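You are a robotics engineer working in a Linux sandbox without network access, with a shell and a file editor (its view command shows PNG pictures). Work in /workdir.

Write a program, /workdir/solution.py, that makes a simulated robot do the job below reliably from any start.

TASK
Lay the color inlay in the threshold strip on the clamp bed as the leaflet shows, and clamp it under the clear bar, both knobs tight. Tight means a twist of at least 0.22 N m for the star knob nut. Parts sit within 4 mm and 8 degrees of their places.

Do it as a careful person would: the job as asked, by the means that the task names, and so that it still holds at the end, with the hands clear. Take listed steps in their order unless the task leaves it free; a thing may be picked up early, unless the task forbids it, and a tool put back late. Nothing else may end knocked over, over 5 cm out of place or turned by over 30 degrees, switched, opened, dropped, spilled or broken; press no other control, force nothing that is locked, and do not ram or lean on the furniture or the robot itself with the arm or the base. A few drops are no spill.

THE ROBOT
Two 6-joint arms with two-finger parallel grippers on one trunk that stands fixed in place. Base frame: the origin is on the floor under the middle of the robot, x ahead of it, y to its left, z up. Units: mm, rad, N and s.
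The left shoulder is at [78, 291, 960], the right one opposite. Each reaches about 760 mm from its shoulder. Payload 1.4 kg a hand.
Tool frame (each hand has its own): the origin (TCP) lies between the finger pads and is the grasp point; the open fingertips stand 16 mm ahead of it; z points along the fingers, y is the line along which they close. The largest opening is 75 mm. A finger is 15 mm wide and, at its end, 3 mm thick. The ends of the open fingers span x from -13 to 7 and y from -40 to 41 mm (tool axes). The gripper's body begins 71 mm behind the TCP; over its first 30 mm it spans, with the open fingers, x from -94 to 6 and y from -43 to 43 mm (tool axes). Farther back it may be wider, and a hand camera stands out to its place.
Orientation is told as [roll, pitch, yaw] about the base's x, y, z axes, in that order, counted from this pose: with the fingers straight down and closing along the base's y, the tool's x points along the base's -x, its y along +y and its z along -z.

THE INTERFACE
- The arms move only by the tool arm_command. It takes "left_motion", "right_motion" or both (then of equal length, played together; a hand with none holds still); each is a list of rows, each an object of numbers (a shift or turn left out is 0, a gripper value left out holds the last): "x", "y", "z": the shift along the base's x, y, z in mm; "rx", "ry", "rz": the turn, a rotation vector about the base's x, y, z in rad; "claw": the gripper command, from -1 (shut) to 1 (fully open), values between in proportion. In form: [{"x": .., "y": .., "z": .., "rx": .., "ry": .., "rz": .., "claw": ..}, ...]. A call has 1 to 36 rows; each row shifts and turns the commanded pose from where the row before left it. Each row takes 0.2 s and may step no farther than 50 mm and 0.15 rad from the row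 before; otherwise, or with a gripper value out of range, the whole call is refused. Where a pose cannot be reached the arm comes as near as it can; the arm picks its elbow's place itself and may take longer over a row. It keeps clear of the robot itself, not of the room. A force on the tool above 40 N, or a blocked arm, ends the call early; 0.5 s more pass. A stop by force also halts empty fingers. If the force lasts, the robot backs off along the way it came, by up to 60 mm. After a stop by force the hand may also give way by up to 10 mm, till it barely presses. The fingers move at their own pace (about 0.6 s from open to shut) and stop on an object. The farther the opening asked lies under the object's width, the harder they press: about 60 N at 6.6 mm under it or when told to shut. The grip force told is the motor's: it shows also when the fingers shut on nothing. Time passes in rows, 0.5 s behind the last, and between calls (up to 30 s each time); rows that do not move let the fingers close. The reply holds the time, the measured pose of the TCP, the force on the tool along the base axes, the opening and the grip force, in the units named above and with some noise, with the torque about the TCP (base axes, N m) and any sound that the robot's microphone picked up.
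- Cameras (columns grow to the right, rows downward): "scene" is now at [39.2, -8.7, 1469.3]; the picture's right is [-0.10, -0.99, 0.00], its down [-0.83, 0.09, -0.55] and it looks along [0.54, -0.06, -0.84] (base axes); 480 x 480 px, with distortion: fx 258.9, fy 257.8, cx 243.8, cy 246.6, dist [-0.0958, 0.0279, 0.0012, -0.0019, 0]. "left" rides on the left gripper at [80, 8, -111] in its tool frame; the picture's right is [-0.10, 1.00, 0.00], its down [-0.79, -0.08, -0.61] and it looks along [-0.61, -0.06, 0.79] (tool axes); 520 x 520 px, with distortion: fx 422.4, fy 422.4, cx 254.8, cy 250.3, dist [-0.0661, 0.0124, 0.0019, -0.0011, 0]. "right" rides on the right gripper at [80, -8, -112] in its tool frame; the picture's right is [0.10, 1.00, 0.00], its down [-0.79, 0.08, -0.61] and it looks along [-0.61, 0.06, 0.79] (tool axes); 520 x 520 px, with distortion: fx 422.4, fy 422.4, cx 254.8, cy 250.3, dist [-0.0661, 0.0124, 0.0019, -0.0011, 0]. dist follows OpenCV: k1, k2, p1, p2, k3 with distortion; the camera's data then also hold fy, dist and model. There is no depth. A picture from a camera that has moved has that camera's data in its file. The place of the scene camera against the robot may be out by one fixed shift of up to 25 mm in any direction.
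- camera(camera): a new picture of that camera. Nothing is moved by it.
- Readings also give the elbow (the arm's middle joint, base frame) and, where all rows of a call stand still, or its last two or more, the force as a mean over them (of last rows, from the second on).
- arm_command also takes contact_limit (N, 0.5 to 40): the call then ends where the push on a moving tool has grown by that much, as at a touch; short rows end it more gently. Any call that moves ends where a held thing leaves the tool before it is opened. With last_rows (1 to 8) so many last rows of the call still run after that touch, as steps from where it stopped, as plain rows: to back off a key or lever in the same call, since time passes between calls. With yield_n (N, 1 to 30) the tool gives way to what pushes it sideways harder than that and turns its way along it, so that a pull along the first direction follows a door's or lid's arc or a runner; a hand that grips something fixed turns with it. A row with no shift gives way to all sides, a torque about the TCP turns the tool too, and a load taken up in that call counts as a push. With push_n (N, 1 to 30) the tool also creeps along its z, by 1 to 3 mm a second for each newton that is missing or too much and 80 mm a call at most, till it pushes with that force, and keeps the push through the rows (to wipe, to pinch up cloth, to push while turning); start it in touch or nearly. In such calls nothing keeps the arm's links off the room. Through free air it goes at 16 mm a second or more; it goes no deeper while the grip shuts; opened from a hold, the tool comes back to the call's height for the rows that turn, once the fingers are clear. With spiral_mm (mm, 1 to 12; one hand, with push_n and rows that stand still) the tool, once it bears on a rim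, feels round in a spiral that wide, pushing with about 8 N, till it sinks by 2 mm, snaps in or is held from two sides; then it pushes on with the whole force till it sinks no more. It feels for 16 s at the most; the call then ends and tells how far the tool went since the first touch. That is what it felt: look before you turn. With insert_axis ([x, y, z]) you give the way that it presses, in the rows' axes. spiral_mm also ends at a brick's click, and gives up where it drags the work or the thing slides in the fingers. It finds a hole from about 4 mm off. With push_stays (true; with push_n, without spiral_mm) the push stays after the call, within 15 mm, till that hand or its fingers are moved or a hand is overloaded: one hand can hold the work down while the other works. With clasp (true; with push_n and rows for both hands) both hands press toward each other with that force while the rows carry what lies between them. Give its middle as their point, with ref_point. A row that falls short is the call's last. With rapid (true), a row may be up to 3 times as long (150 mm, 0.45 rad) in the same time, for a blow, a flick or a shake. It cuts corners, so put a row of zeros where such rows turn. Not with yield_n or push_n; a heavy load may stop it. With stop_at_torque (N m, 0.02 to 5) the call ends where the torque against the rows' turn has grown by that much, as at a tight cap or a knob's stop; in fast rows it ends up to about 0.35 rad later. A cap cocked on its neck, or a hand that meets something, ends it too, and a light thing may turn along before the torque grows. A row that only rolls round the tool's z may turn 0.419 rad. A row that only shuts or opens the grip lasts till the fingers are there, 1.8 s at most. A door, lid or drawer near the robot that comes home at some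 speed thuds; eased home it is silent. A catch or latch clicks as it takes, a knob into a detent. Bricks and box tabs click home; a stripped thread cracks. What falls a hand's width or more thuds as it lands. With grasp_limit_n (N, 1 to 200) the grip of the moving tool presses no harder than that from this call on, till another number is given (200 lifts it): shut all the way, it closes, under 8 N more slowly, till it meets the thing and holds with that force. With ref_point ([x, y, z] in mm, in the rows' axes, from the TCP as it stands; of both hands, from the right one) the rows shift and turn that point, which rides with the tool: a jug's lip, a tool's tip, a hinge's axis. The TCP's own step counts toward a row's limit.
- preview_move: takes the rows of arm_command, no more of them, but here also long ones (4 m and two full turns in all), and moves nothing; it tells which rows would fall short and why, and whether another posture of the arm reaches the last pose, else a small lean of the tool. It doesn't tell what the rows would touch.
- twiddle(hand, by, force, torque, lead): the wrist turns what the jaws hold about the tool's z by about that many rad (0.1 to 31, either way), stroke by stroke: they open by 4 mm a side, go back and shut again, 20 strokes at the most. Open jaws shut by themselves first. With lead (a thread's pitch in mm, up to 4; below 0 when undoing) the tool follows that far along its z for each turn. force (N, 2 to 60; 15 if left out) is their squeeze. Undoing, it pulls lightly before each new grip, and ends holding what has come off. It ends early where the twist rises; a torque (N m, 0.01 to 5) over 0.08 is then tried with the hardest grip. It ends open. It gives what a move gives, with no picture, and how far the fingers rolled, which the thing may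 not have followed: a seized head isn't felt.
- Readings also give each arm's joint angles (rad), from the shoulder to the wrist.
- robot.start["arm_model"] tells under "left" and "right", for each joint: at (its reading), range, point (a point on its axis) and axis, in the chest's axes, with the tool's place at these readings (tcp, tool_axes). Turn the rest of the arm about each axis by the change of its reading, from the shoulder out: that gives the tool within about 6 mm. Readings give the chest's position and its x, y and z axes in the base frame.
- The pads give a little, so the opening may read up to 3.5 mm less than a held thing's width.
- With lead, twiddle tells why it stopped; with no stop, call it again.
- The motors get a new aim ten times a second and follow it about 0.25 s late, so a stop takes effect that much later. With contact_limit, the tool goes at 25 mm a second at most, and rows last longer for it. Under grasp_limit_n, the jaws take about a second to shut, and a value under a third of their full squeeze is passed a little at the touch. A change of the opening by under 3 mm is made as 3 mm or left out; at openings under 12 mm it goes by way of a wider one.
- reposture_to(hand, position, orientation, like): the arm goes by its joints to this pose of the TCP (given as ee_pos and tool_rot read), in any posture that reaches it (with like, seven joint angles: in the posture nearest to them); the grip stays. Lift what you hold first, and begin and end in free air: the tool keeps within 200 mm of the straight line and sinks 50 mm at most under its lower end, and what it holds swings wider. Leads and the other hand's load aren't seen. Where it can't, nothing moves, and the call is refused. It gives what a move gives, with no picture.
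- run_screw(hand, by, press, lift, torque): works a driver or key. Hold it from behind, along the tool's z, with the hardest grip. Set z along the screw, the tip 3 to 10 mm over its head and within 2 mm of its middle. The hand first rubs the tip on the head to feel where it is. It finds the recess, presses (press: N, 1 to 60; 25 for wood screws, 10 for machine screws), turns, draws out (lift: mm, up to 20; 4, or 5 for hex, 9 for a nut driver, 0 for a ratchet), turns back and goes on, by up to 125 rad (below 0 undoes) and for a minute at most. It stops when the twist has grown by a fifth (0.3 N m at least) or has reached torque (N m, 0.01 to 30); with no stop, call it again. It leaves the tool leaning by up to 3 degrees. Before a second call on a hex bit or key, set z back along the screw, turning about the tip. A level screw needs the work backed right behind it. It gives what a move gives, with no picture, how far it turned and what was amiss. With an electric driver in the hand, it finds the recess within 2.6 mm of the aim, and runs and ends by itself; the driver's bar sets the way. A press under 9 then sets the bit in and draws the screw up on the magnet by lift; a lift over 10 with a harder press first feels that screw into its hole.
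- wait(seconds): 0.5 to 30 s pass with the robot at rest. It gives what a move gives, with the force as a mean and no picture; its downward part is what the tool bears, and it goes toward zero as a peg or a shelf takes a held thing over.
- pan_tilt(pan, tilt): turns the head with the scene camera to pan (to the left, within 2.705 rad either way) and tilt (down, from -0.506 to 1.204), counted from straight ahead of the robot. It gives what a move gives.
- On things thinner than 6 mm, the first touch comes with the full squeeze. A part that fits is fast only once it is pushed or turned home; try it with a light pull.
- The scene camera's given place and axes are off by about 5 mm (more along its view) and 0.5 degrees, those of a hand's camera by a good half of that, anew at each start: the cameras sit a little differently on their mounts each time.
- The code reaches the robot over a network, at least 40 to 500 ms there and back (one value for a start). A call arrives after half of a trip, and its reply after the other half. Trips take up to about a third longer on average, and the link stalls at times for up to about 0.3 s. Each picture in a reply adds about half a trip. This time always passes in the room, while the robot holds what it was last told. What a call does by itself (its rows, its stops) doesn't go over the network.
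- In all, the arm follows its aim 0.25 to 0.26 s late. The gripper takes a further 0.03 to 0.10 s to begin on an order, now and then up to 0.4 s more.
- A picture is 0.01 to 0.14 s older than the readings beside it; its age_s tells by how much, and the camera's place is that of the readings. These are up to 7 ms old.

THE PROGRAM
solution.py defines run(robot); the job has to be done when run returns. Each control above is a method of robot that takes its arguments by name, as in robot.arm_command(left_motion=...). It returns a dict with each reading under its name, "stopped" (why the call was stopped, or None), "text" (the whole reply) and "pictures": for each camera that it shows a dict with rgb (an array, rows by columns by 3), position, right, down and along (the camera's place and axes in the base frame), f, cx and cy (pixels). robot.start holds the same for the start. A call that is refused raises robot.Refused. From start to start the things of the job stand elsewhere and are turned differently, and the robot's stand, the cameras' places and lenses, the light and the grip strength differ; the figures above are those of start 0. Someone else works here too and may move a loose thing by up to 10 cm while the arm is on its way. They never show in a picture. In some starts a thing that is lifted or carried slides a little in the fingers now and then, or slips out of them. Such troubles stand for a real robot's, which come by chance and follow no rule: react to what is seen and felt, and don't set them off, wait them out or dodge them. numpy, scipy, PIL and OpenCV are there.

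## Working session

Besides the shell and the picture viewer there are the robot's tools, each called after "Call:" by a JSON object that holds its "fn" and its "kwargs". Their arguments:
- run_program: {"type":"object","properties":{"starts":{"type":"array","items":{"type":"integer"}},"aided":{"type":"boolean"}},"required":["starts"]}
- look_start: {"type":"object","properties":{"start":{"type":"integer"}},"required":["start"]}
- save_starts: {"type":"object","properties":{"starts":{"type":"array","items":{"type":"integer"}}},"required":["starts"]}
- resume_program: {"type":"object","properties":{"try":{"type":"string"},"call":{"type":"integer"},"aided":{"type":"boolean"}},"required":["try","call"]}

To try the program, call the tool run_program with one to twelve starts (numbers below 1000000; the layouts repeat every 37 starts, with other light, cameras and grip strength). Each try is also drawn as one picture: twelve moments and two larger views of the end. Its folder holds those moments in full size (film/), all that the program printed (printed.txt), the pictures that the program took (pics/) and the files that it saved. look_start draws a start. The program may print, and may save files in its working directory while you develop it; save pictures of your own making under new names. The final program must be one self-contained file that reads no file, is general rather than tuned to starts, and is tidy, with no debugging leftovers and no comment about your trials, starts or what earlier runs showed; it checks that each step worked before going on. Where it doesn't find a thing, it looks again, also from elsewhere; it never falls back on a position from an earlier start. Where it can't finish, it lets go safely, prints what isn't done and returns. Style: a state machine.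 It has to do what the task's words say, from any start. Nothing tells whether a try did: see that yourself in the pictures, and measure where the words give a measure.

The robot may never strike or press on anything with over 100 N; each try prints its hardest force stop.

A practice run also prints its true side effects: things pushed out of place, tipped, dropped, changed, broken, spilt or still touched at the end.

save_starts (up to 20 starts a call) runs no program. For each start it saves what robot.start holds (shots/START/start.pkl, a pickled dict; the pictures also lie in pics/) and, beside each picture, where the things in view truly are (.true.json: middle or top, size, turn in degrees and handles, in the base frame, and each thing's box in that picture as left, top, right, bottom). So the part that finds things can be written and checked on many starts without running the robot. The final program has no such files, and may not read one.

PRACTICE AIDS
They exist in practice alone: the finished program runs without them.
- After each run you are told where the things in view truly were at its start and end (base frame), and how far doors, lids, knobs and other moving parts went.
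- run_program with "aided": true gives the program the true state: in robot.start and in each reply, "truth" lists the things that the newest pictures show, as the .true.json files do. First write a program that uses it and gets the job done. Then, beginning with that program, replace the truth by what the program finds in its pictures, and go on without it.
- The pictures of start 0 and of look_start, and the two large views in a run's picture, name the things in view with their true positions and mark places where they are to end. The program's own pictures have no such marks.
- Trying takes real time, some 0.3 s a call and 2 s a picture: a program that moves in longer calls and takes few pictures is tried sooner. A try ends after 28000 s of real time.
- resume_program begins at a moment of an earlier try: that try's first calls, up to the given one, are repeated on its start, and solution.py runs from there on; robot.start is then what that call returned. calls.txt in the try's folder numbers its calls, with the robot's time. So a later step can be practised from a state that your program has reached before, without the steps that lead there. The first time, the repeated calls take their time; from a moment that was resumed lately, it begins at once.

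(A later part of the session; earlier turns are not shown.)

```bash
cd /workdir && cat dev/lib.py dev/fake.py dev/debug.py dev/snap.py; ls runs/055_start233/pics/*.png | tail -75 | xargs -n1 basename | tr '\n' ' '; cat runs/055_start233/pics/743_left.json
```

```text
import glob,pickle,json,sys,time
for _f in sorted(glob.glob('/workdir/src/*.py')): exec(compile(open(_f).read(),_f,'exec'))
np.set_printoptions(precision=1,suppress=True,linewidth=170)
VIEWS=[]; QUIET=[False]
def log(*a):
    if not QUIET[0]: print(*[round(float(x), 2) if isinstance(x, (float, np.floating)) else x for x in a])
def tilt(T): return math.acos(np.clip(T[2, 2], -1, 1))
def show(x): return np.r_[x[:3], np.degrees(x[3:])]
def record(*a): pass
def trace(*a): pass
def snapshot(*a): pass
def loadtrace(folder):
    out=[]
    with open(folder+'/trace.pkl','rb') as f:
        while True:
            try: out.append(pickle.load(f))
            except EOFError: return out
def loadpic(path):
    p=json.load(open(path+'.json')); p['rgb']=cv2.imread(path+'.png')[:,:,::-1].copy(); return p
def loadviews(folder):
    out=[]
    with open(folder+'/views.pkl','rb') as f:
        while True:
            try: d=pickle.load(f)
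            except EOFError: return out
            t=d['told']; v=View(dict(rgb=d['rgb'],f=d['focal'][0],fy=d['focal'][1],cx=d['centre'][0],cy=d['centre'][1],dist=d['dist'],position=t[:3,3],right=t[:3,0],down=t[:3,1],along=t[:3,2]),d['T'])
            v.free=np.unpackbits(d['free']).reshape(v.free.shape); v.d=d; v.name=d['name']; v.index=len(out); out.append(v)
def canvas(view,s=1): return cv2.resize(view.image[:,:,::-1].clip(0,255).astype(np.uint8),None,fx=s,fy=s,interpolation=cv2.INTER_CUBIC)
def dots(im,px,s=1,col=(0,255,0),r=0):
    for u,v in px:
        if abs(u)<2000 and abs(v)<2000: cv2.circle(im,(int(round((u+.5)*s-.5)),int(round((v+.5)*s-.5))),r,col,-1)
def draw(im,v,solid,T,s=1,col=(0,255,0),creases=False):
    dots(im,v.project(apply(T,edge_points(solid,apply(inverse(T),v.T[:3,3]),creases)[0])),s,col)
def tile(ims,n,path='/tmp/m.png'):
    ims=list(ims)
    while len(ims)%n: ims.append(np.zeros_like(ims[0]))
    cv2.imwrite(path,np.vstack([np.hstack(ims[i:i+n]) for i in range(0,len(ims),n)]))
BEDS={0:(567,-70),1:(517,-20),2:(517,30),3:(517,-20),4:(417,-70),5:(517,80),6:(567,30),7:(567,-20),8:(467,-20),9:(567,-20),10:(567,-20),11:(517,80),12:(567,-70),13:(467,-120),14:(467,-20),15:(517,30),16:(567,-70),17:(517,30),18:(467,80),19:(517,-70)}
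def truth(s):
    t=json.load(open(f'/workdir/shots/{s%37}/pics/000_scene.true.json'))['things']
    for x in t: x['p']=np.array(x['centre'])-[*BEDS[s%37],752]
    return t
def describe(T):
    y=T[:3,1]; yaw=np.arctan2(-y[0],y[1]); roll=np.arcsin(y[2]); z=(rot_z(yaw)@rot_x(roll)).T@T[:3,2]
    return 'y%d l%d r%d'%tuple(np.rint(np.degrees([yaw,np.arctan2(-z[0],-z[2]),roll])))
exec(open('/workdir/dev/lib.py').read())
QUIET[0]=True
_v=loadviews('/workdir/runs/009_start0'); MOUNTS={x.name:x.d['mount'] for x in _v[1:]}
KN={'star':KNOB,'grooved':STRIP,'clear':BAR,**{p.colour:p for p in PIECES}}
def fake_bench(s):
    class R: start=pickle.load(open(f'/workdir/shots/{s}/start.pkl','rb'))
    b=Bench(R)
    for a in b.arms: a.mount=MOUNTS[a.name]; a.model=Calibration(a.side,inverse(pose([*BEDS[s],752])))
    for t in truth(s):
        n=t['name'].split()[0]
        if n not in KN: continue
        k=KN[n]; th=[x for x in b.all_of(k) if x.T is None][0]
        yaw=np.radians(t['yaw']+(180 if n in('brown','green','black') else 0))
        if t['tilt']<60: T,_=lyings(k,t['p']*[1,1,0],[0],[yaw],degrees(3,46,1))
        else: T,_=lyings(k,t['p']*[1,1,0],range(1,len(k.rests)),yaw+degrees(-30,30,3),[])
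        sc=np.array([abs(np.degrees(tilt(x))-t['tilt'])+abs(apply(x,k.middle)[2]-t['p'][2]) for x in T])
        th.T=T[sc.argmin()]
    return b
def desc(T):
    y=T[:3,1]; yaw=np.arctan2(-y[0],y[1]); roll=np.arcsin(y[2]); z=(rot_z(yaw)@rot_x(roll)).T@T[:3,2]
    return 'y%d l%d r%d'%tuple(np.rint(np.degrees([yaw,np.arctan2(-z[0],-z[2]),roll])))
def snap_bench(run,call):
    s=int(run.split('start')[1]); b=fake_bench(s%37 if s%37<20 else 0)
    with open(f'/workdir/runs/{run}/snaps.pkl','rb') as f:
        while True:
            n,d=pickle.load(f)
            if n==call: break
    b.bed_redness,b.light=d["red"],d.get("light") or {k:(w,w@TINT-0.02,240.) for k,w in d["wood"].items()}
    for t,x in zip(b.things,d["things"]): t.__dict__.update(x)
    for a,x in zip(b.arms,d["arms"]):
        a.model.__dict__.update(x["model"]); a.lag.__dict__.update(x["lag"]); a.__dict__.update(x["own"]); a.held=None if x["held"] is None else b.things[x["held"]]
    return b


import pickle, time as _time
VIEWS = []
_LOG = []
np.set_printoptions(precision=1, suppress=True, linewidth=200)
def log(*a):
    if not _LOG: _LOG.append(open("dbg.txt", "w"))
    print(*[round(float(x), 2) if isinstance(x, (float, np.floating)) else x for x in a], file=_LOG[0], flush=True)
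def tilt(T): return math.acos(np.clip(T[2, 2], -1, 1))
def show(x):
    return np.r_[x[:3], np.degrees(x[3:])]
def record(view, name, arm=None):
    d = dict(name=name, rgb=view.image.astype(np.uint8), T=view.T.copy(), told=view.told, focal=view.focal, centre=view.centre, dist=view.dist, free=np.packbits(view.free))
    if arm is not None:
        d.update(tool=arm.tool, mount=arm.mount, opening=arm.opening, q=arm.q, base=arm.model.base, pinned=view.pinned)
    view.index = len(VIEWS)
    VIEWS.append(None)
    with open("views.pkl", "ab") as f: pickle.dump(d, f)
TAG=['']
def trace(arm, r):
    if not hasattr(arm,'aim'): return
    n=arm.name
    d=dict(name=n, tag=TAG[0], call=_N[0], aim=arm.aim, q=arm.q, j=np.delete(r[n+'_joint angles'],2), sag=arm.lag.sag, drag=arm.lag.drag, friction=arm.lag.friction, F=np.array(r[n+'_wrist_force']), M=arm.moment, opening=arm.opening, tool=arm.tool, text=r['text'] if TAG[0] else '')
    with open("trace.pkl","ab") as f: pickle.dump(d,f)
def describe(T):
    y=T[:3,1]; yaw=np.arctan2(-y[0],y[1]); roll=np.arcsin(y[2]); z=(rot_z(yaw)@rot_x(roll)).T@T[:3,2]
    return 'y%d l%d r%d'%tuple(np.rint(np.degrees([yaw,np.arctan2(-z[0],-z[2]),roll])))

_N=[0,0.0]
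import resource
def CALLS(): return "call %d t=%d" % tuple(_N) + " cpu=%d rss=%d" % (_time.process_time(), resource.getrusage(resource.RUSAGE_SELF).ru_maxrss/1024)
class Counted:
    def __init__(self, robot): self._r=robot; self.start=robot.start; self.Refused=robot.Refused
    def __getattr__(self, name):
        def f(**k):
            r=getattr(self._r,name)(**k); _N[0]+=1; _N[1]=r.get("t",_N[1])
            if r.get("sound") or "sound" in r["text"].lower() and "none" not in r["text"].lower().split("sound")[1][:12]: log("   SOUND", r["text"].lower().split("sound")[1][:90].replace("\n"," | "))
            odd=[l for l in r["text"].split("\n") if l and not l.startswith(("t:","left_","right_","chest","head","left joints","right joints","stops so far","stopped in"))]
            if odd and name=="arm_command": log("   TEXT",odd)
            if r.get("stopped"): log("   STOPPED", r["stopped"])
            return r
        return f
def run(robot):
    Job(Counted(robot)).run()

def snapshot(job, state):
    if state.name not in ("CHOOSE","LAY","TAKE","FETCH","RECOVER","FIND","TIGHTEN"): return
    b=job.bench; ix=lambda t: None if t is None else b.things.index(t)
    d=dict(state=state.name, inspected=job.inspected, red=b.bed_redness, light=b.light, things=[{k:v for k,v in t.__dict__.items() if k!="kind"} for t in b.things],
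           done=[(STEPS.index(s),ix(t)) for s,t in job.done.items()], step=job.step and STEPS.index(job.step), thing=ix(job.thing), arm=job.arm and job.arm.name,
           arms=[dict(model=a.model.__dict__, lag=a.lag.__dict__, held=ix(a.held), own={k:v for k,v in a.__dict__.items() if k not in("robot","model","lag","held")}) for a in b.arms])
    with open("snaps.pkl","ab") as f: pickle.dump((_N[0],d),f)
def restore(robot, blob):
    import base64, zlib
    n,d=pickle.loads(zlib.decompress(base64.b64decode(blob))); _N[0]=n
    robot=Counted(robot); st=dict(robot.start); st["pictures"]={k:robot._r.camera(camera=k)["pictures"][k] for k in ("left","right")}; robot.start=st; _N[0]+=2
    job=Job(robot); b=job.bench; b.bed_redness,b.light=d["red"],d.get("light") or {k:(w,w@TINT-0.02,240.) for k,w in d["wood"].items()}
    for t,x in zip(b.things,d["things"]): t.__dict__.update(x)
    for a,x in zip(b.arms,d["arms"]):
        a.model.__dict__.update(x["model"]); a.lag.__dict__.update(x["lag"]); a.__dict__.update(x["own"]); a.held=None if x["held"] is None else b.things[x["held"]]
        if a.name==d["arm"]: job.arm=a
    job.surveyed=True; job.inspected=d.get("inspected",True)
    job.done={STEPS[s]:b.things[t] for s,t in d["done"]}
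    for s,t in job.done.items():
        if s.kind is STRIP: t.T=pose(t.T[:3,3],rot_z(heading(t.T)))
        if s.kind in PIECES: t.seat=s.kind.seats[s.place]; t.T=job.worker.strip.T@t.in_strip
    if d["step"] is not None:
        job.step=STEPS[d["step"]]; job.thing=b.things[d["thing"]]; job.planner=Planner(b,job.thing,job.worker.place_of(*job.step))
    return job, State[d["state"]]
PEEK=[False]
def peek(bench, arm):
    if not PEEK[0]: return
    r=bench.robot.camera(camera=arm.name); v=View(r["pictures"][arm.name]); v.T=arm.tool@arm.mount; v.pinned=False; record(v,arm.name,arm)
    log("  peek",len(VIEWS)-1,[(t["centre"],t["yaw"],t["tilt"]) for t in r.get("truth",[]) if "bar" in t["name"]])
# usage: snap.py RUN CALL -> dev/_snap.py (SNAP blob + run that resumes the job); without CALL lists snapshots
import pickle,sys,zlib,base64
S=[]
with open('/workdir/runs/'+sys.argv[1]+'/snaps.pkl','rb') as f:
    while True:
        try: S.append(pickle.load(f))
        except EOFError: break
if len(sys.argv)<3: print([(n,d['state'],d['step']) for n,d in S])
else:
    s=[x for x in S if x[0]==int(sys.argv[2])][0]
    open('/workdir/dev/_snap.py','w').write('\nSNAP=%r\ndef run(robot):\n    job,state=restore(robot,SNAP); job.run(state)\n'%base64.b64encode(zlib.compress(pickle.dumps(s))))
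357_left.png 367_left.png 370_left.png 376_left.png 378_left.png 387_left.png 390_left.png 399_left.png 406_left.png 409_left.png 417_left.png 421_left.png 429_left.png 435_left.png 437_left.png 440_right.png 449_right.png 453_right.png 461_right.png 468_right.png 471_left.png 479_left.png 483_left.png 492_left.png 498_left.png 501_right.png 511_right.png 516_right.png 526_right.png 532_right.png 535_left.png 550_left.png 552_left.png 554_left.png 557_left.png 575_left.png 577_left.png 580_left.png 597_left.png 599_left.png 602_left.png 604_left.png 607_left.png 620_left.png 622_left.png 624_left.png 626_left.png 628_left.png 630_left.png 634_left.png 646_left.png 648_left.png 650_left.png 652_left.png 655_left.png 668_left.png 670_left.png 672_left.png 674_left.png 677_left.png 690_left.png 692_left.png 694_left.png 696_left.png 699_left.png 712_left.png 714_left.png 716_left.png 718_left.png 721_left.png 733_left.png 735_left.png 738_left.png 740_left.png 743_left.png {"position": [584.5, 286.1, 963.1], "right": [0.8511, -0.2976, 0.4325], "down": [-0.2873, -0.9535, -0.0906], "along": [0.4394, -0.0471, -0.897], "f": 422.4, "cx": 254.8, "cy": 250.3, "fy": 422.4, "dist": [-0.0661, 0.0124, 0.0019, -0.0011, 0], "model": "radial", "age_s": 0.04}
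```

```bash
cd /workdir && python3 - <<'E'
import cv2, glob, numpy as np
fs=sorted(glob.glob('runs/055_start233/pics/*.png'))[-66:-30]
ims=[]
for f in fs:
    im=cv2.resize(cv2.imread(f),(300,300)); cv2.putText(im,f.split('/')[-1][:-4],(3,15),0,0.5,(0,255,255),1); ims.append(im)
cv2.imwrite('/tmp/t.png',np.vstack([np.hstack(ims[i:i+6]) for i in range(0,36,6)]))
E
```

```text
(no output)
```

View /tmp/t.png

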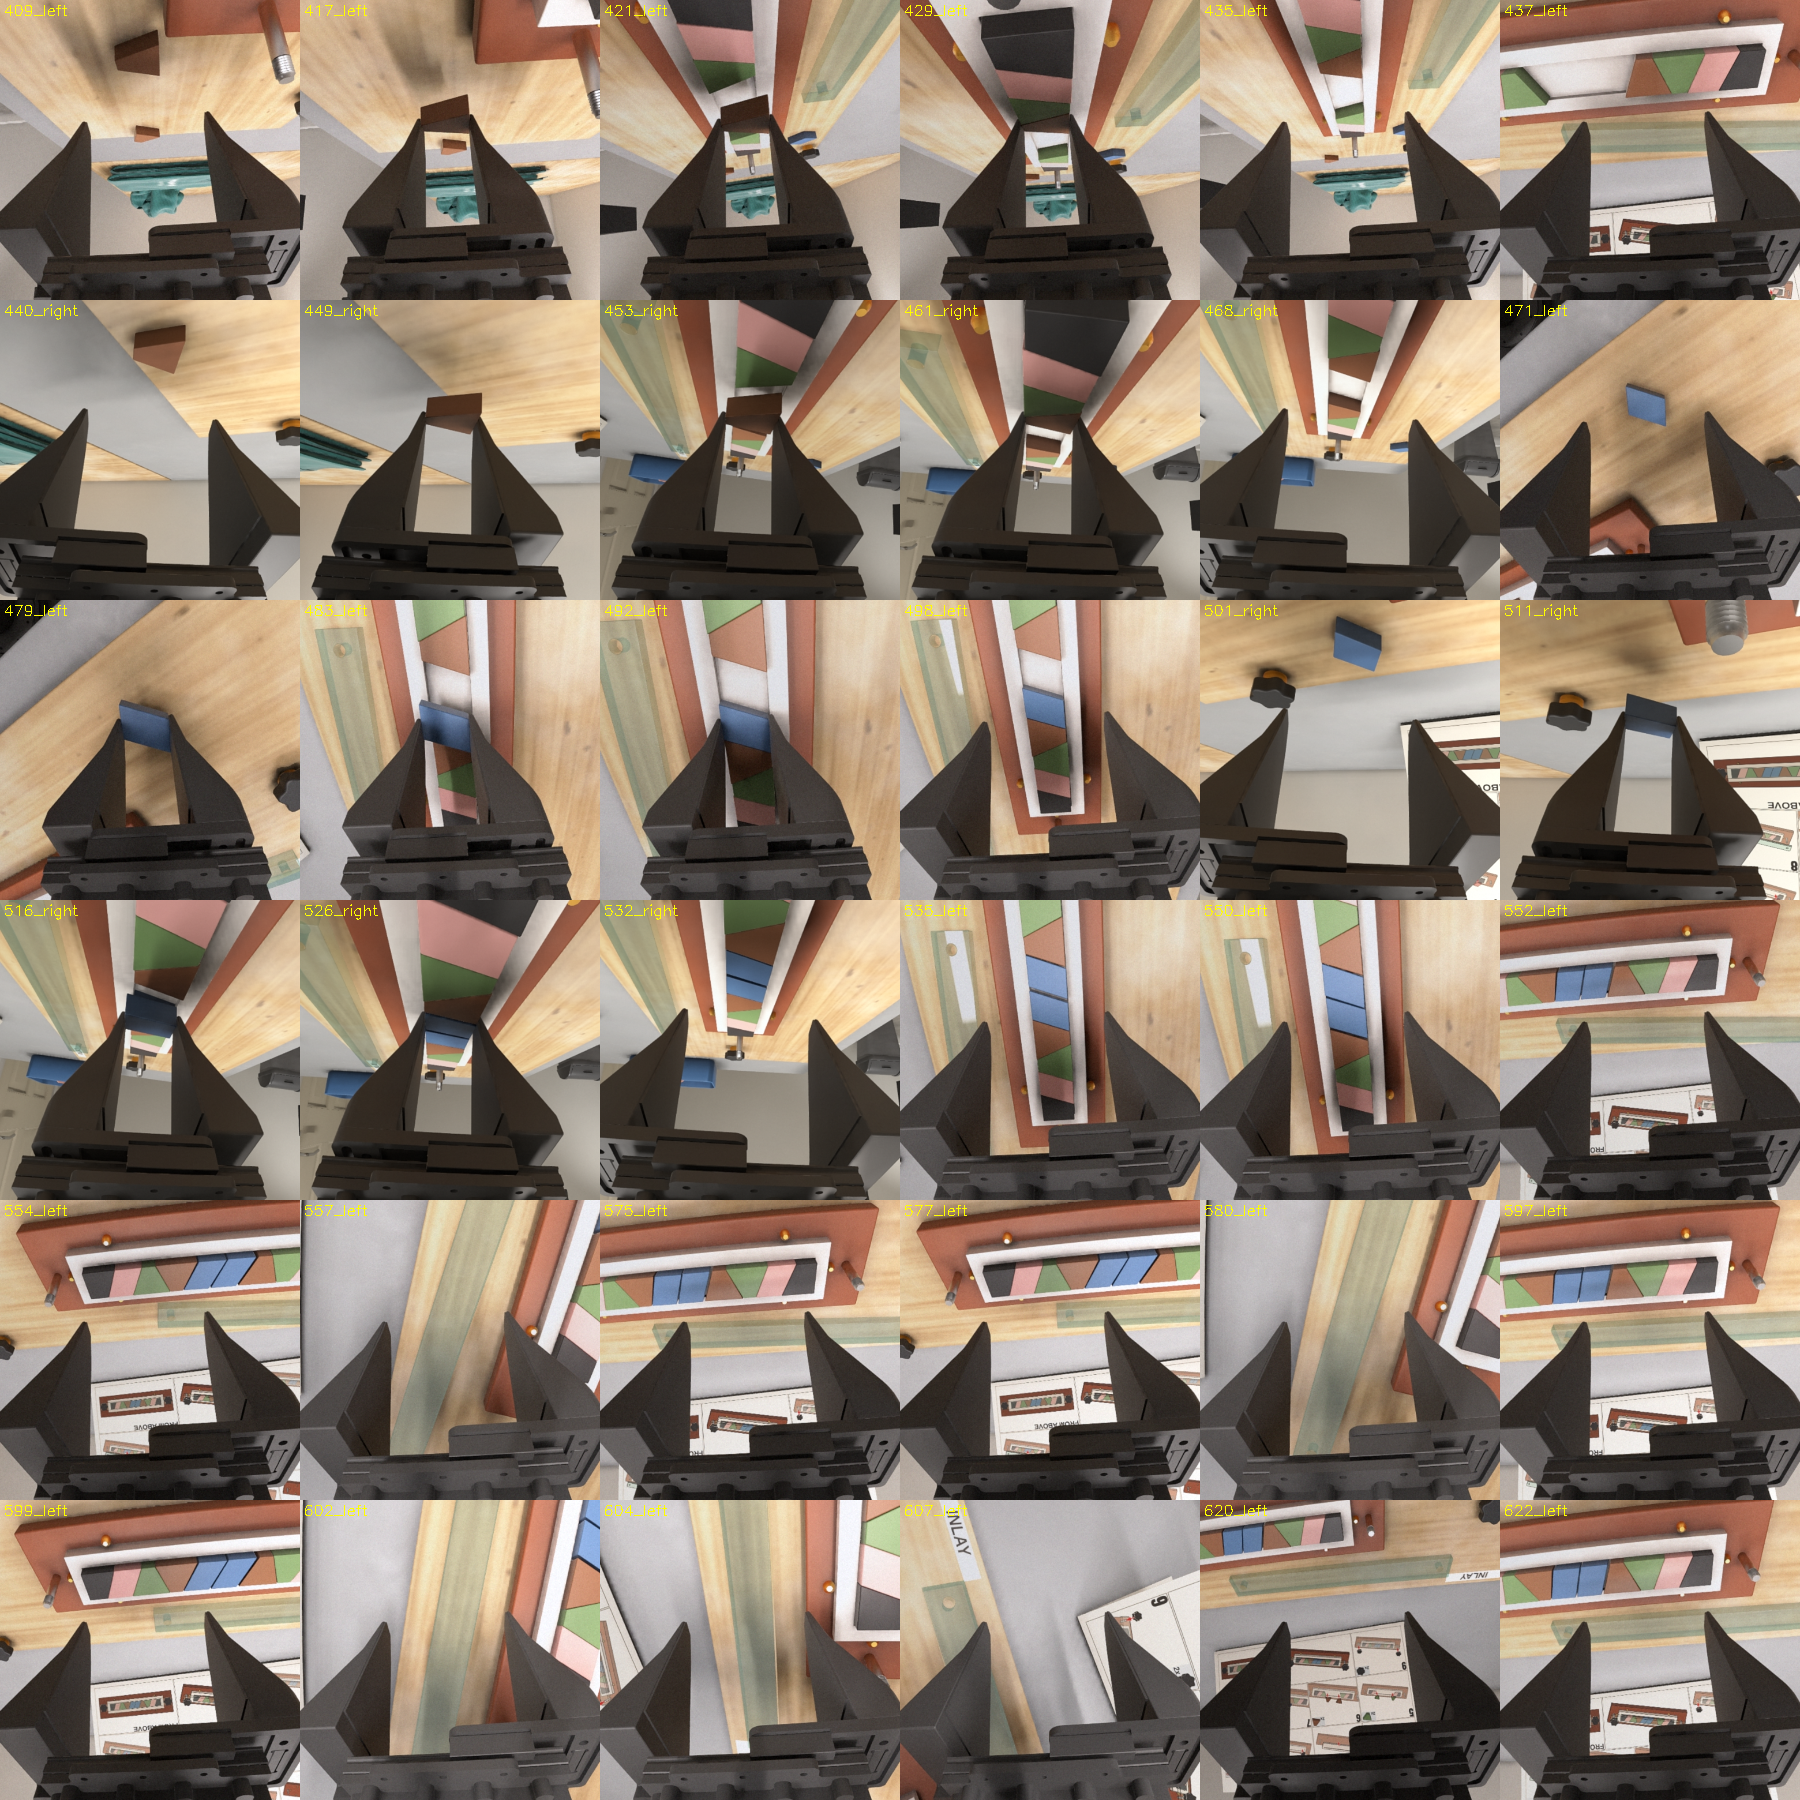

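```bash
cd /workdir && cat src/55_find.py
```

```text
# ----------------------------------------------------------------- finding loose parts

BOARD_LOW, BOARD_HIGH = np.array([-175.0, -400.0]), np.array([135.0, 400.0])
ROOM_LOW, ROOM_HIGH = np.array([-225.0, -540.0]), np.array([245.0, 540.0])
BARE_WOOD = np.array([(x, y, 0) for x in range(-170, 131, 10) for y in range(-395, 396, 10)
                      if abs(x) > 65 or abs(y) > 190])
TURNS = degrees(0, 337.5, 22.5)
SHIFTS = np.array([(u, v) for u in range(-14, 15) for v in range(-14, 15)
                   if (u + v) % 2 == 0 and math.hypot(u, v) < 14.5])
TIPS = np.radians([0 * UP, *(tip * axis for tip in (-42, -26, -11, 11, 26, 42) for axis in np.eye(3)[:2])])
MAP_CELL = 3.0


def off_board(points):
    """How far points lie outside the board's outline, below zero inside."""
    return np.maximum(BOARD_LOW - points[..., :2], points[..., :2] - BOARD_HIGH).max(axis=-1)


def nearest_edge(point):
    """The way out over the edge of the board that is nearest to the point."""
    k = np.argmax(np.r_[BOARD_LOW - point[:2], point[:2] - BOARD_HIGH])
    return np.eye(3)[k % 2] * (1 if k > 1 else -1)


def unrest(kind, T):
    """By how many mm a pose fails to be one of rest on the board, on the table or leaning from one to the other."""
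    cloud = apply(T, kind.rim)
    outside, z = off_board(cloud), cloud[..., 2]
    to_board = np.where(z < 0, np.maximum(outside, z), np.hypot(np.maximum(outside, 0), z)).min(axis=-1)
    to_table = z.min(axis=-1) - TABLE
    level = (T[..., None, 2, :3] * kind.rests[:, 2]).sum(-1).max(axis=-1) > 0.9995
    overhang = np.maximum(off_board(T[..., :3, 3] + T[..., :3, :3] @ kind.middle), 0)
    lying = np.minimum(np.hypot(to_board, overhang), np.hypot(to_table, np.minimum(to_board, 0)))
    return np.where(level, lying, np.hypot(to_board, to_table))


def lyings(kind, point, rests, yaws, tips):
    """Poses in which the kind might rest with its middle over the point.

    It tips about the board's edge, or about one of its own edges that face out most.
    """
    outside, near = off_board(point), kind.radius + 12
    ways = [(0, 0.0, 0)] * int(outside < near) + [(0, TABLE, 0)] * int(outside > -near)
    hinges = range(3 if kind in PIECES else 1 + kind.long)
    ways += [(tip, TABLE, hinge) for tip in tips for hinge in hinges if abs(outside) < near]
    rest, yaw, way = grid(rests, yaws, range(len(ways)))
    tip, level, hinge = np.array(ways)[way].T
    R, out = rot_z(yaw) @ kind.rests[rest], nearest_edge(point)
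    faces = kind.solids[0].planes[:, :3] @ np.swapaxes(R, 1, 2)
    own = faces[np.arange(len(R)), np.argsort(faces @ out, axis=1)[np.arange(len(R)), -hinge.astype(int)]]
    R = rot_exp(tip[:, None] * unit(np.cross(UP, np.where(hinge[:, None] > 0, own, out)))) @ R
    p = point - R @ kind.middle
    p[:, 2] = level - (R[:, 2] @ kind.corners.T).min(axis=1)
    keep = (hinge == 0) | (abs(own @ out - 0.8) < 0.185) | kind.long
    return pose(p, R)[keep], rest[keep]


class Patch:
    """Part of a picture at about a pixel a mm, with a map of the edges that face each way."""

    HALF = 50

    def __init__(self, view, kind, pixel, covers=()):
        self.view, self.kind, self.pixel, self.covers = view, kind, pixel, covers
        self.ray = unit(view.T[:3, :3] @ view.rays([pixel])[0])
        self.scale = view.focal[0] / np.linalg.norm(view.on_level([pixel], 6)[0] - view.T[:3, 3])
        steps = np.arange(-self.HALF, self.HALF + 1.0)
        at = pixel + self.scale * np.stack(np.meshgrid(steps, steps), axis=-1)
        colours = view.sample(at, cv2.GaussianBlur(view.image, (0, 0), 0.6 * self.scale))
        self.free = view.is_free(at)
        self.like = kind.likeness(colours, view.wood).astype(np.float32)
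        down, right = np.gradient(hues(colours) * (2, 2, 1), axis=(0, 1))
        self.maps = []
        for c, s in zip(np.cos(TURNS), np.sin(TURNS)):
            across, along = (np.linalg.norm(a * right + b * down, axis=-1) for a, b in ((c, s), (-s, c)))
            inside = np.roll(self.like, (round(2.6 * s), round(2.6 * c)), axis=(0, 1))
            edge = across - 0.7 * along
            edge = np.clip(1.35 * edge / np.maximum(cv2.dilate(edge, np.ones((3, 3))), 0.13), 0, 1)
            self.maps.append(np.where(self.free, edge * inside, 0.45))
        self.maps = np.array(self.maps, np.float32)

    def aimed(self, T, rest, shifts):
        """The poses slid level so that their crowns show at the shifts from the patch's centre."""
        crown = apply(T, self.kind.crowns[rest][:, None])[:, 0]
        return shifted(T, self.view.on_level(self.pixel + self.scale * shifts, crown[:, 2]) - crown)

    def scores(self, T, shifts):
        """For each pose and shift: the worth of the outline that is found, and its share of the whole."""
        points, tangents, a, b, lengths = (np.vstack([getattr(solid, name) for solid in self.kind.edged])
                                           for name in ("points", "tangents", "face_a", "face_b", "lengths"))
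        sight, up = -self.ray @ T[:, :3, :3], T[:, 2, :3]
        seen_a, seen_b = sight @ a.T > 0.1, sight @ b.T > 0.1
        at, ahead, out = ((self.view.project(apply(T, p)) - self.pixel) / self.scale
                          for p in (points, points + tangents, points + a + b))
        along = ahead - at
        weight = (seen_a | seen_b) * np.linalg.norm(along, axis=-1) * lengths[:, 0] / 4
        weight *= np.where(np.minimum(up @ a.T, up @ b.T) < -0.7, 0.4, 1)
        weight *= np.where(seen_a & seen_b, np.clip(abs(up @ (a - b).T), 0.3, 1) ** 2, 1)
        if self.covers:
            placed = apply(T, points).reshape(-1, 3)
            weight *= unhidden(placed, self.view.T[:3, 3], self.covers, 0.0, 3.0).reshape(weight.shape)
        if self.kind is KNOB:
            hub_end = (self.view.project(T[:, None, :3, 3]) - self.pixel) / self.scale
            weight *= (np.linalg.norm(at - hub_end, axis=-1) > HUB_RADIUS + 5) | (sight[:, 2:] > 0)
        across = along[..., ::-1] * (1, -1)
        across *= np.sign((across * (out - at)).sum(-1, keepdims=True))
        turn = np.rint(np.arctan2(across[..., 1], across[..., 0]) / TURNS[1]).astype(int) % len(TURNS)
        size, room = 2 * self.HALF + 1, self.HALF - abs(shifts).max()
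        u, v = np.moveaxis(np.clip(np.rint(at), -room, room).astype(int) + self.HALF, -1, 0)
        cells, steps = (turn * size + v) * size + u, shifts @ (1, size)
        found = np.array([w @ self.maps.ravel()[c[:, None] + steps] for w, c in zip(weight.astype(np.float32), cells)])
        whole = weight.sum(axis=1, keepdims=True)
        return found - 0.45 * whole, found / (whole + 1e-6)


def thing_outline(kind, T=None, covers=()):
    """The outline for fit_edges of a loose part, less what the covers hide of it near pose T."""

    def outline(view, eye, reach):
        def alike(inside, outside):
            return kind.likeness(inside, view.wood)

        def tinted(inside, outside):
            return logistic(60 * (view.tint(inside) - view.tint(outside) - 0.03))

        for solid in kind.edged:
            creases = kind not in (BAR, KNOB) and reach < 5
            points, tangents, out = edge_points(solid, eye, creases, 0.25 * (kind in PIECES))
            keep = unhidden(points, eye, [(s, np.eye(4)) for s in kind.solids if s is not solid], 0.0, 1.0)
            keep &= unhidden(points, eye, [(s, inverse(T) @ place) for s, place in covers], 1.5, 3.5)
            yield points[keep], tangents[keep], out[keep], alike if kind.colour else tinted

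    return outline


def best_fit(views, kind, starts, doubt, covers, reach):
    """Fits a thing from each starting pose, searching near and far; keeps the fit that finds most of its outline."""
    fits = [fit_edges(views, T, thing_outline(kind, T, covers), doubt, reaches)
            for T in starts for reaches in ((3, 2, 2), narrowing(reach))]
    return max(fits, key=lambda fit: fit.count * fit.share)


def unhidden(points, eye, covers, margin, lift):
    """Which points eye can see past the covers, once they are lifted a little toward it."""
    keep = np.ones(len(points), bool)
    lifted = points + lift * unit(eye - points)
    for solid, T in covers:
        back = inverse(T)
        keep &= ~solid.hides(apply(back, eye), apply(back, lifted), margin)
    return keep


def resting_doubt(kind, T, reach=3.0):
    """How far off a resting pose may be: little in height and tilt unless it leans."""
    tips = np.full(2, 0.003)
    if (kind.rests[:, 2] @ T[2, :3]).max() < 0.9995:
        tips = 0.5 / kind.radius + 0.025 * abs(np.cross(UP, nearest_edge(T[:3, 3]))[:2])
    return spread(reach, reach, 0.3 + 10 * tips.max(), *tips, reach / kind.radius)


def match(view, kind, pixel):
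    """The best resting pose of a small part near a pixel: its worth, the share of its outline found, the pose."""
    patch, point = Patch(view, kind, pixel), view.on_level([pixel], 6)[0]
    best = (-math.inf, 0.0, None)
    for rests, yaws in (([0], np.arange(0, kind.period, 0.1)), (range(1, len(kind.rests)), degrees(0, 352.5, 7.5))):
        T, rest = lyings(kind, point, rests, yaws, degrees(14, 46, 4))
        T = patch.aimed(T, rest, np.zeros((len(T), 2)))
        misses = unrest(kind, T)
        likely = misses < max(4.5, misses.min() + 1)
        T, rest = T[likely], rest[likely]
        worth = patch.scores(T, SHIFTS)[0]
        T = patch.aimed(T, rest, SHIFTS[worth.argmax(axis=1)])
        worth = worth.max(axis=1) - np.maximum(unrest(kind, T) - 0.5, 0)
        for _ in range(4):
            k = worth.argmax()
            worth[(T[:, :3, :3] * T[k, :3, :3]).sum(axis=(1, 2)) > 2.9] -= 1.0
            worth[k] = -math.inf
            fitted = fit_edges([view], T[k], thing_outline(kind), resting_doubt(kind, T[k]), (3, 2, 2)).T
            value, share = (float(a[0, 0]) for a in patch.scores(fitted[None], np.zeros((1, 2), int)))
            value -= max(unrest(kind, fitted) - 0.5, 0) + 1.5 * (rest[k] > 0)
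            if kind is KNOB and abs(fitted[2, 2]) > 0.7:
                end = view.project(apply(fitted, lathe([(6, KNOB_HEIGHT * (fitted[2, 2] > 0))])))
                value -= 6 * abs(kind.likeness(view.sample(end[None]), view.wood).mean() - (fitted[2, 2] > 0))
            best = max(best, (value, share, fitted), key=lambda found: found[0])
        if best[1] > 0.8 and off_board(point) < -10:
            break
    return best


class Relief:
    """The heights of the bed, of what is laid on it and of the board round it, on a grid of millimetres."""

    LOW, SIZE = np.array([-130, -250]), (260, 500)

    def __init__(self, bodies):
        self.heights = np.zeros(self.SIZE, np.float32)
        placed = [apply(T, solid.corners) + solid.fillet * UP for solid, T in bodies]
        for corners in sorted(placed, key=lambda corners: corners[:, 2].max()):
            outline = cv2.convexHull(np.int32(16 * (corners[:, :2] - self.LOW)[:, ::-1]))
            cv2.fillConvexPoly(self.heights, outline, float(corners[:, 2].max()), shift=4)
        self.heights = cv2.erode(self.heights, np.ones((5, 5)))

    def afloat(self, points):
        """By how many mm a body with these points fails to touch, or sinks in."""
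        cells = np.clip(np.rint(points[..., :2] - self.LOW).astype(int), 0, np.subtract(self.SIZE, 1))
        return np.maximum(abs((points[..., 2] - self.heights[cells[..., 0], cells[..., 1]]).min(axis=-1)) - 0.5, 0)

    def settled(self, points, T, sight):
        """The nearest pose along the sight at which the points touch."""
        ways = np.arange(-20, 21.0)
        poses = shifted(T, np.outer(ways, sight))
        return poses[np.argmin(self.afloat(apply(poses, points)) + 0.3 * abs(ways))]


def match_perched(view, kind, pixel, relief, covers):
    """Like match, for a small part that lies on the bed or on what is laid there, or leans from one to another."""
    patch, best = Patch(view, kind, pixel, covers), (-math.inf, 0.0, None)
    doubt = spread(3, 3, 1, 0.12, 0.12, 0.15) + np.pad(9 * np.outer(patch.ray, patch.ray), (0, 3))
    for rests in ([0], range(1, len(kind.rests))):
        rest, yaw, tip, level = grid(rests, degrees(0, 352.5, 7.5), range(len(TIPS)), (5, BED_TOP + GROOVE_FLOOR))
        R = rot_exp(TIPS[tip]) @ rot_z(yaw) @ kind.rests[rest]
        T = patch.aimed(pose(np.outer(level - lowest(R, kind.corners), UP), R), rest, np.zeros((len(R), 2)))
        worth = patch.scores(T, SHIFTS)[0]
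        T = patch.aimed(T, rest, SHIFTS[worth.argmax(axis=1)])
        likeliest = np.argsort(4 * np.linalg.norm(TIPS[tip], axis=1) - worth.max(axis=1))[:6]
        for k, depth in itertools.product(likeliest, (-10, 0, 10)):
            fitted = relief.settled(kind.rim, shifted(T[k], depth * patch.ray), patch.ray)
            for reaches in ((4, 3, 2), (3, 2, 2)):
                fitted = fit_edges([view], fitted, thing_outline(kind, fitted, covers), doubt, reaches).T
            value, share = (float(a[0, 0]) for a in patch.scores(fitted[None], np.zeros((1, 2), int)))
            tipped = math.acos(min(kind.rests[rest[k], 2] @ fitted[2, :3], 1))
            high = np.clip(apply(fitted, kind.rim)[:, 2].min() - BED_TOP - GROOVE_FLOOR, 0, 3)
            value -= 1.5 * (rest[k] > 0) + 5 * tipped + 0.8 * high + relief.afloat(apply(fitted, kind.rim))
            log("    perch", rest[k], value, share, apply(fitted, kind.middle), np.degrees(heading(fitted)), np.degrees(tilt(fitted)))  #dbg
            best = max(best, (value, share, fitted), key=lambda found: found[0])
        if best[1] > 0.85:
            break
    return best


def seeds(view):
    """Even patches of the parts' colours, of about a part's size: pairs of colour and middle pixel."""
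    smooth = hues(cv2.GaussianBlur(view.image, (0, 0), 1.0)) - view.wood
    names = list(HUES)
    label = np.argmin([(((smooth - HUES[name]) * HUE_WEIGHTS) ** 2).sum(-1) for name in names], axis=0)
    even = np.linalg.norm(np.gradient(smooth[..., 2]), axis=0) < 0.06
    masks = [(piece.colour, (label == names.index(piece.colour)) & even) for piece in PIECES]
    dark = (label == names.index("black")).astype(np.uint8) & view.free
    hollows = np.zeros_like(dark)
    for contour in cv2.findContours(cv2.morphologyEx(dark, cv2.MORPH_OPEN, np.ones((2, 2), np.uint8)),
                                    cv2.RETR_EXTERNAL, cv2.CHAIN_APPROX_SIMPLE)[0]:
        if len(contour) > 8 and np.ptp(contour, axis=0).max() < 150:
            cv2.fillConvexPoly(hollows, cv2.convexHull(contour), 1)
    found = []
    for colour, mask in masks + [("black", hollows > dark)]:
        mask = cv2.morphologyEx(mask.astype(np.uint8) & view.free, cv2.MORPH_OPEN, np.ones((4, 4), np.uint8))
        _, _, stats, middles = cv2.connectedComponentsWithStats(mask, connectivity=4)
        for (_, _, width, height, area), pixel in zip(stats[1:], middles[1:]):
            point = view.on_level([pixel], 6)[0]
            size = np.linalg.norm(point - view.T[:3, 3]) / view.focal[0]
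            inside = np.all(point[:2] > ROOM_LOW) and np.all(point[:2] < ROOM_HIGH)
            if inside and size < 1.25 and area * size ** 2 > 70 and max(width, height) * size < 70:
                found.append((-area, colour, pixel))
    return [(colour, pixel) for _, colour, pixel in sorted(found, key=lambda seed: seed[0])]


def slab_map(views, kind):
    """A map of the bench from above: above zero where the long part's colour shows, below where it does not."""
    xs, ys = (np.arange(low, high, MAP_CELL) for low, high in zip(ROOM_LOW, ROOM_HIGH))
    cells = np.stack(np.meshgrid(xs, ys, 6.0, indexing="ij"), axis=-1)[:, :, 0]
    votes, weights = 0, 1e-3
    for view in views:
        pixels = view.project(cells)
        colours = view.sample(pixels, cv2.blur(view.image, (3, 3)))
        if kind is BAR:
            shows = abs(view.tint(colours) - 0.135) < 0.09
        else:
            hue = hues(colours) - view.wood
            shows = (np.linalg.norm((hue - HUES["white"])[..., :2], axis=-1) < 0.15) & (hue[..., 2] > 0.06)
            shows &= cells[..., 0] < BOARD_HIGH[0] + 60
        weight = view.is_free(pixels) * (400 / np.linalg.norm(cells - view.T[:3, 3], axis=-1)) ** 4
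        votes, weights = votes + weight * (2.0 * shows - 1), weights + weight
    return (votes / weights).astype(np.float32)


def match_slab(views, kind, covers):
    """The resting pose of a long part that shows whole in the pictures taken together, or None."""
    chart, best = slab_map(views, kind), (0.0, None, None)
    sizes = [np.rint(np.add(kind.size[1::-1], rim) / MAP_CELL / 2).astype(int) * 2 + 1 for rim in (-8, 2, 20)]
    for yaw in degrees(0, 177.5, 2.5):
        kernels = [np.zeros((129, 129), np.float32) for _ in sizes]
        for kernel, size in zip(kernels, sizes):
            corners = cv2.boxPoints(((64, 64), tuple(map(float, size - 1)), -math.degrees(yaw)))
            cv2.fillConvexPoly(kernel, np.int32(16 * corners), 1.0, shift=4)
        ring = kernels[2] - kernels[1]
        template = kernels[0] / kernels[0].sum() - ring / ring.sum()
        score = cv2.filter2D(chart, -1, template, borderType=cv2.BORDER_CONSTANT)
        if score.max() > best[0]:
            best = (score.max(), yaw, ROOM_LOW + MAP_CELL * np.array(np.unravel_index(score.argmax(), score.shape)))
    log("slab", kind.name, best[0], best[1], best[2])  #dbg
    if best[0] < 0.9:
        return None
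    return refit_slab(views, kind, pose([*best[2], 0], rot_z(best[1])), covers, 12, 0.4)


def refit_slab(views, kind, T, covers, reach, least_share):
    """Fits a long part near T in each way that it may rest there; None if it does not show there.

    It lies on the board, on the table, tipped over the board's edge, or rolled onto a long edge of its own.
    """
    best, covers = (least_share, None), [*covers, (BOARD, pose(-2 * UP))]
    for way, tips in enumerate(([], [], degrees(3, 45, 0.5), [1.1 * math.asin(-TABLE / kind.size[1])])):
        fitted = T
        for reaches, most_unrest in ((narrowing(reach), 13), ((3, 2, 2), 7)):
            poses = lyings(kind, apply(fitted, kind.middle), [0], [heading(fitted)], tips)[0]
            ends_level, on_table = abs(poses[:, 2, 0]) < 1e-6, poses[:, 2, 3] < -1
            poses = poses[np.where(poses[:, 2, 2] < 0.9995, 2 + ends_level, on_table) == way]
            if len(poses) == 0 or unrest(kind, poses).min() > most_unrest:
                break
            fitted = poses[unrest(kind, poses).argmin()]
            fit = fit_edges(views, fitted, thing_outline(kind, fitted, covers), resting_doubt(kind, fitted, 6), reaches)
            fitted = fit.T
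        else:
            log("  way", way, fit.share, fit.count, float(unrest(kind, fitted)), fitted[:3, 3], np.degrees(tilt(fitted)))  #dbg
            if fit.count > 22 and clearance(fitted, kind.rim, [(BED, np.eye(4))]) > -4:
                best = max(best, (fit.share - 0.03 * unrest(kind, fitted), fitted), key=lambda found: found[0])
    if best[0] < 0.8 and clearance(T, kind.surface, [(BED_SIDES, np.eye(4))]) < 30:
        doubt = in_axes(T[:3, :3], spread(10, 6, 0.7, 0.1, 0.004, 0.03))
        fits = [best_fit(views, kind, [start], doubt, covers, reach) for start in (T, *propped(kind, T, views[-1]))]
        fit = max(fits, key=lambda fit: fit.count * fit.share * (clearance(fit.T, kind.rim, covers) > -3))
        log("  propped", fit.share, fit.count, fit.T[:3, 3], np.degrees(tilt(fit.T)))  #dbg
        if fit.count > 30:
            best = max(best, (fit.share - 0.1, fit.T), key=lambda found: found[0])
    return best[1]


def propped(kind, T, view):
    """Poses of a long part that show much like T, with an end or a side up on the bed or on the inlay."""
    pixels = view.project(apply(T, kind.middle + np.outer((1, -1), (kind.size[0] / 2, 0, 0))))
    ways = [(levels, 0) for levels in itertools.product((0, BED_TOP, 2 * BED_TOP), repeat=2) if any(levels)]
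    for levels, roll in ways + [((BED_TOP / 2.3,) * 2, roll) for roll in (0.65, -0.65)]:
        a, b = view.on_level(pixels, np.add(levels, kind.middle[2]))
        x, y, z = unit(a - b)
        yield pose((a + b) / 2, rot_z(math.atan2(y, x)) @ rot_y(-math.asin(z)) @ rot_x(roll)) @ pose(-kind.middle)
```

```bash
cd /workdir && python3 - <<'E'
import cv2, glob, numpy as np
fs=sorted(glob.glob('runs/055_start233/pics/*.png'))[-30:]
ims=[]
for f in fs:
    im=cv2.resize(cv2.imread(f),(260,260)); cv2.putText(im,f.split('/')[-1][:-4],(3,15),0,0.5,(0,255,255),1); ims.append(im)
cv2.imwrite('/tmp/t.png',np.vstack([np.hstack(ims[i:i+6]) for i in range(0,30,6)]))
E
sed -n 495,575p runs/055_start233/calls.txt | tr '\n' ';'; for n in 554 557 580 602 604 607 634 655; do cat runs/055_start233/pics/${n}_left.json | cut -c1-160; echo; done
```

```text
495 1153.3 s camera;496 1156.8 s arm_command;497 1157.2 s camera;498 1171.6 s arm_command;499 1173.8 s arm_command;500 1174.2 s camera;501 1178.8 s arm_command;502 1180.6 s arm_command;503 1183.0 s arm_command;504 1185.1 s arm_command;505 1186.6 s arm_command;506 1188.5 s arm_command;507 1190.0 s arm_command;508 1191.4 s arm_command;509 1193.0 s arm_command;510 1194.5 s arm_command;511 1195.9 s arm_command;512 1198.9 s arm_command;513 1200.7 s arm_command;514 1202.1 s arm_command;515 1203.5 s arm_command;516 1208.6 s arm_command;517 1209.1 s camera;518 1212.6 s arm_command;519 1213.0 s camera;520 1227.2 s arm_command;521 1229.4 s arm_command;522 1229.9 s camera;523 1234.5 s arm_command;524 1236.2 s arm_command;525 1238.0 s arm_command;526 1240.4 s arm_command;527 1241.9 s arm_command;528 1243.7 s arm_command;529 1245.1 s arm_command;530 1246.7 s arm_command;531 1248.2 s arm_command;532 1249.5 s arm_command;533 1252.5 s arm_command;534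 1254.4 s arm_command;535 1255.7 s arm_command;536 1257.0 s arm_command;537 1262.2 s arm_command;538 1262.6 s camera;539 1266.2 s arm_command;540 1266.6 s camera;541 1280.7 s arm_command;542 1282.9 s arm_command;543 1283.3 s camera;544 1289.3 s arm_command;545 1289.8 s camera;546 1299.9 s arm_command;547 1307.7 s arm_command;548 1308.1 s camera;549 1311.8 s arm_command;550 1313.1 s arm_command;551 1315.6 s arm_command;552 1322.4 s arm_command;553 1326.2 s arm_command;554 1327.8 s arm_command;555 1330.8 s arm_command;556 1332.8 s arm_command;557 1334.1 s arm_command;558 1335.4 s arm_command;559 1340.5 s arm_command;560 1341.1 s camera;561 1343.9 s arm_command;562 1344.3 s camera;563 1347.9 s arm_command;564 1348.3 s camera;565 1361.8 s arm_command;566 1362.3 s camera;567 1369.5 s arm_command;568 1369.9 s camera;569 1376.9 s arm_command;570 1377.4 s camera;571 1387.6 s arm_command;572 1395.3 s arm_command;573 1395.7 s camera;574 1399.5 s arm_command;575 1400.9 s arm_command;{"position": [386.7, 26.7, 971.2], "right": [0.1098, 0.9938, 0.0173], "down": [0.6136, -0.0814, 0.7854], "along": [0.782, -0.0756, -0.6187], "f": 422.4, "cx": 2

{"position": [616.2, 159.1, 954.7], "right": [-0.9719, -0.2339, -0.0281], "down": [-0.2337, 0.9426, 0.2383], "along": [-0.0292, 0.2381, -0.9707], "f": 422.4, "c

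{"position": [616.4, 179.0, 955.4], "right": [-0.9714, -0.2351, -0.034], "down": [-0.2362, 0.9419, 0.2388], "along": [-0.0241, 0.2401, -0.9705], "f": 422.4, "cx

{"position": [607.2, 153.1, 959.7], "right": [-0.9852, -0.1653, -0.0457], "down": [-0.17, 0.9764, 0.1334], "along": [0.0226, 0.1391, -0.99], "f": 422.4, "cx": 2

{"position": [570.4, 137.0, 944.5], "right": [-0.9756, 0.1076, -0.1913], "down": [0.0138, 0.8998, 0.436], "along": [0.2191, 0.4227, -0.8794], "f": 422.4, "cx": 

{"position": [583.4, 287.5, 965.3], "right": [0.8475, -0.3013, 0.4368], "down": [-0.2909, -0.9522, -0.0925], "along": [0.4438, -0.0488, -0.8948], "f": 422.4, "c

{"position": [583.0, 279.3, 964.1], "right": [0.8475, -0.3041, 0.435], "down": [-0.2917, -0.9516, -0.097], "along": [0.4434, -0.0448, -0.8951], "f": 422.4, "cx"

{"position": [583.4, 284.7, 964.3], "right": [0.8481, -0.2963, 0.4393], "down": [-0.2871, -0.9538, -0.0891], "along": [0.4454, -0.0505, -0.8939], "f": 422.4, "c
```

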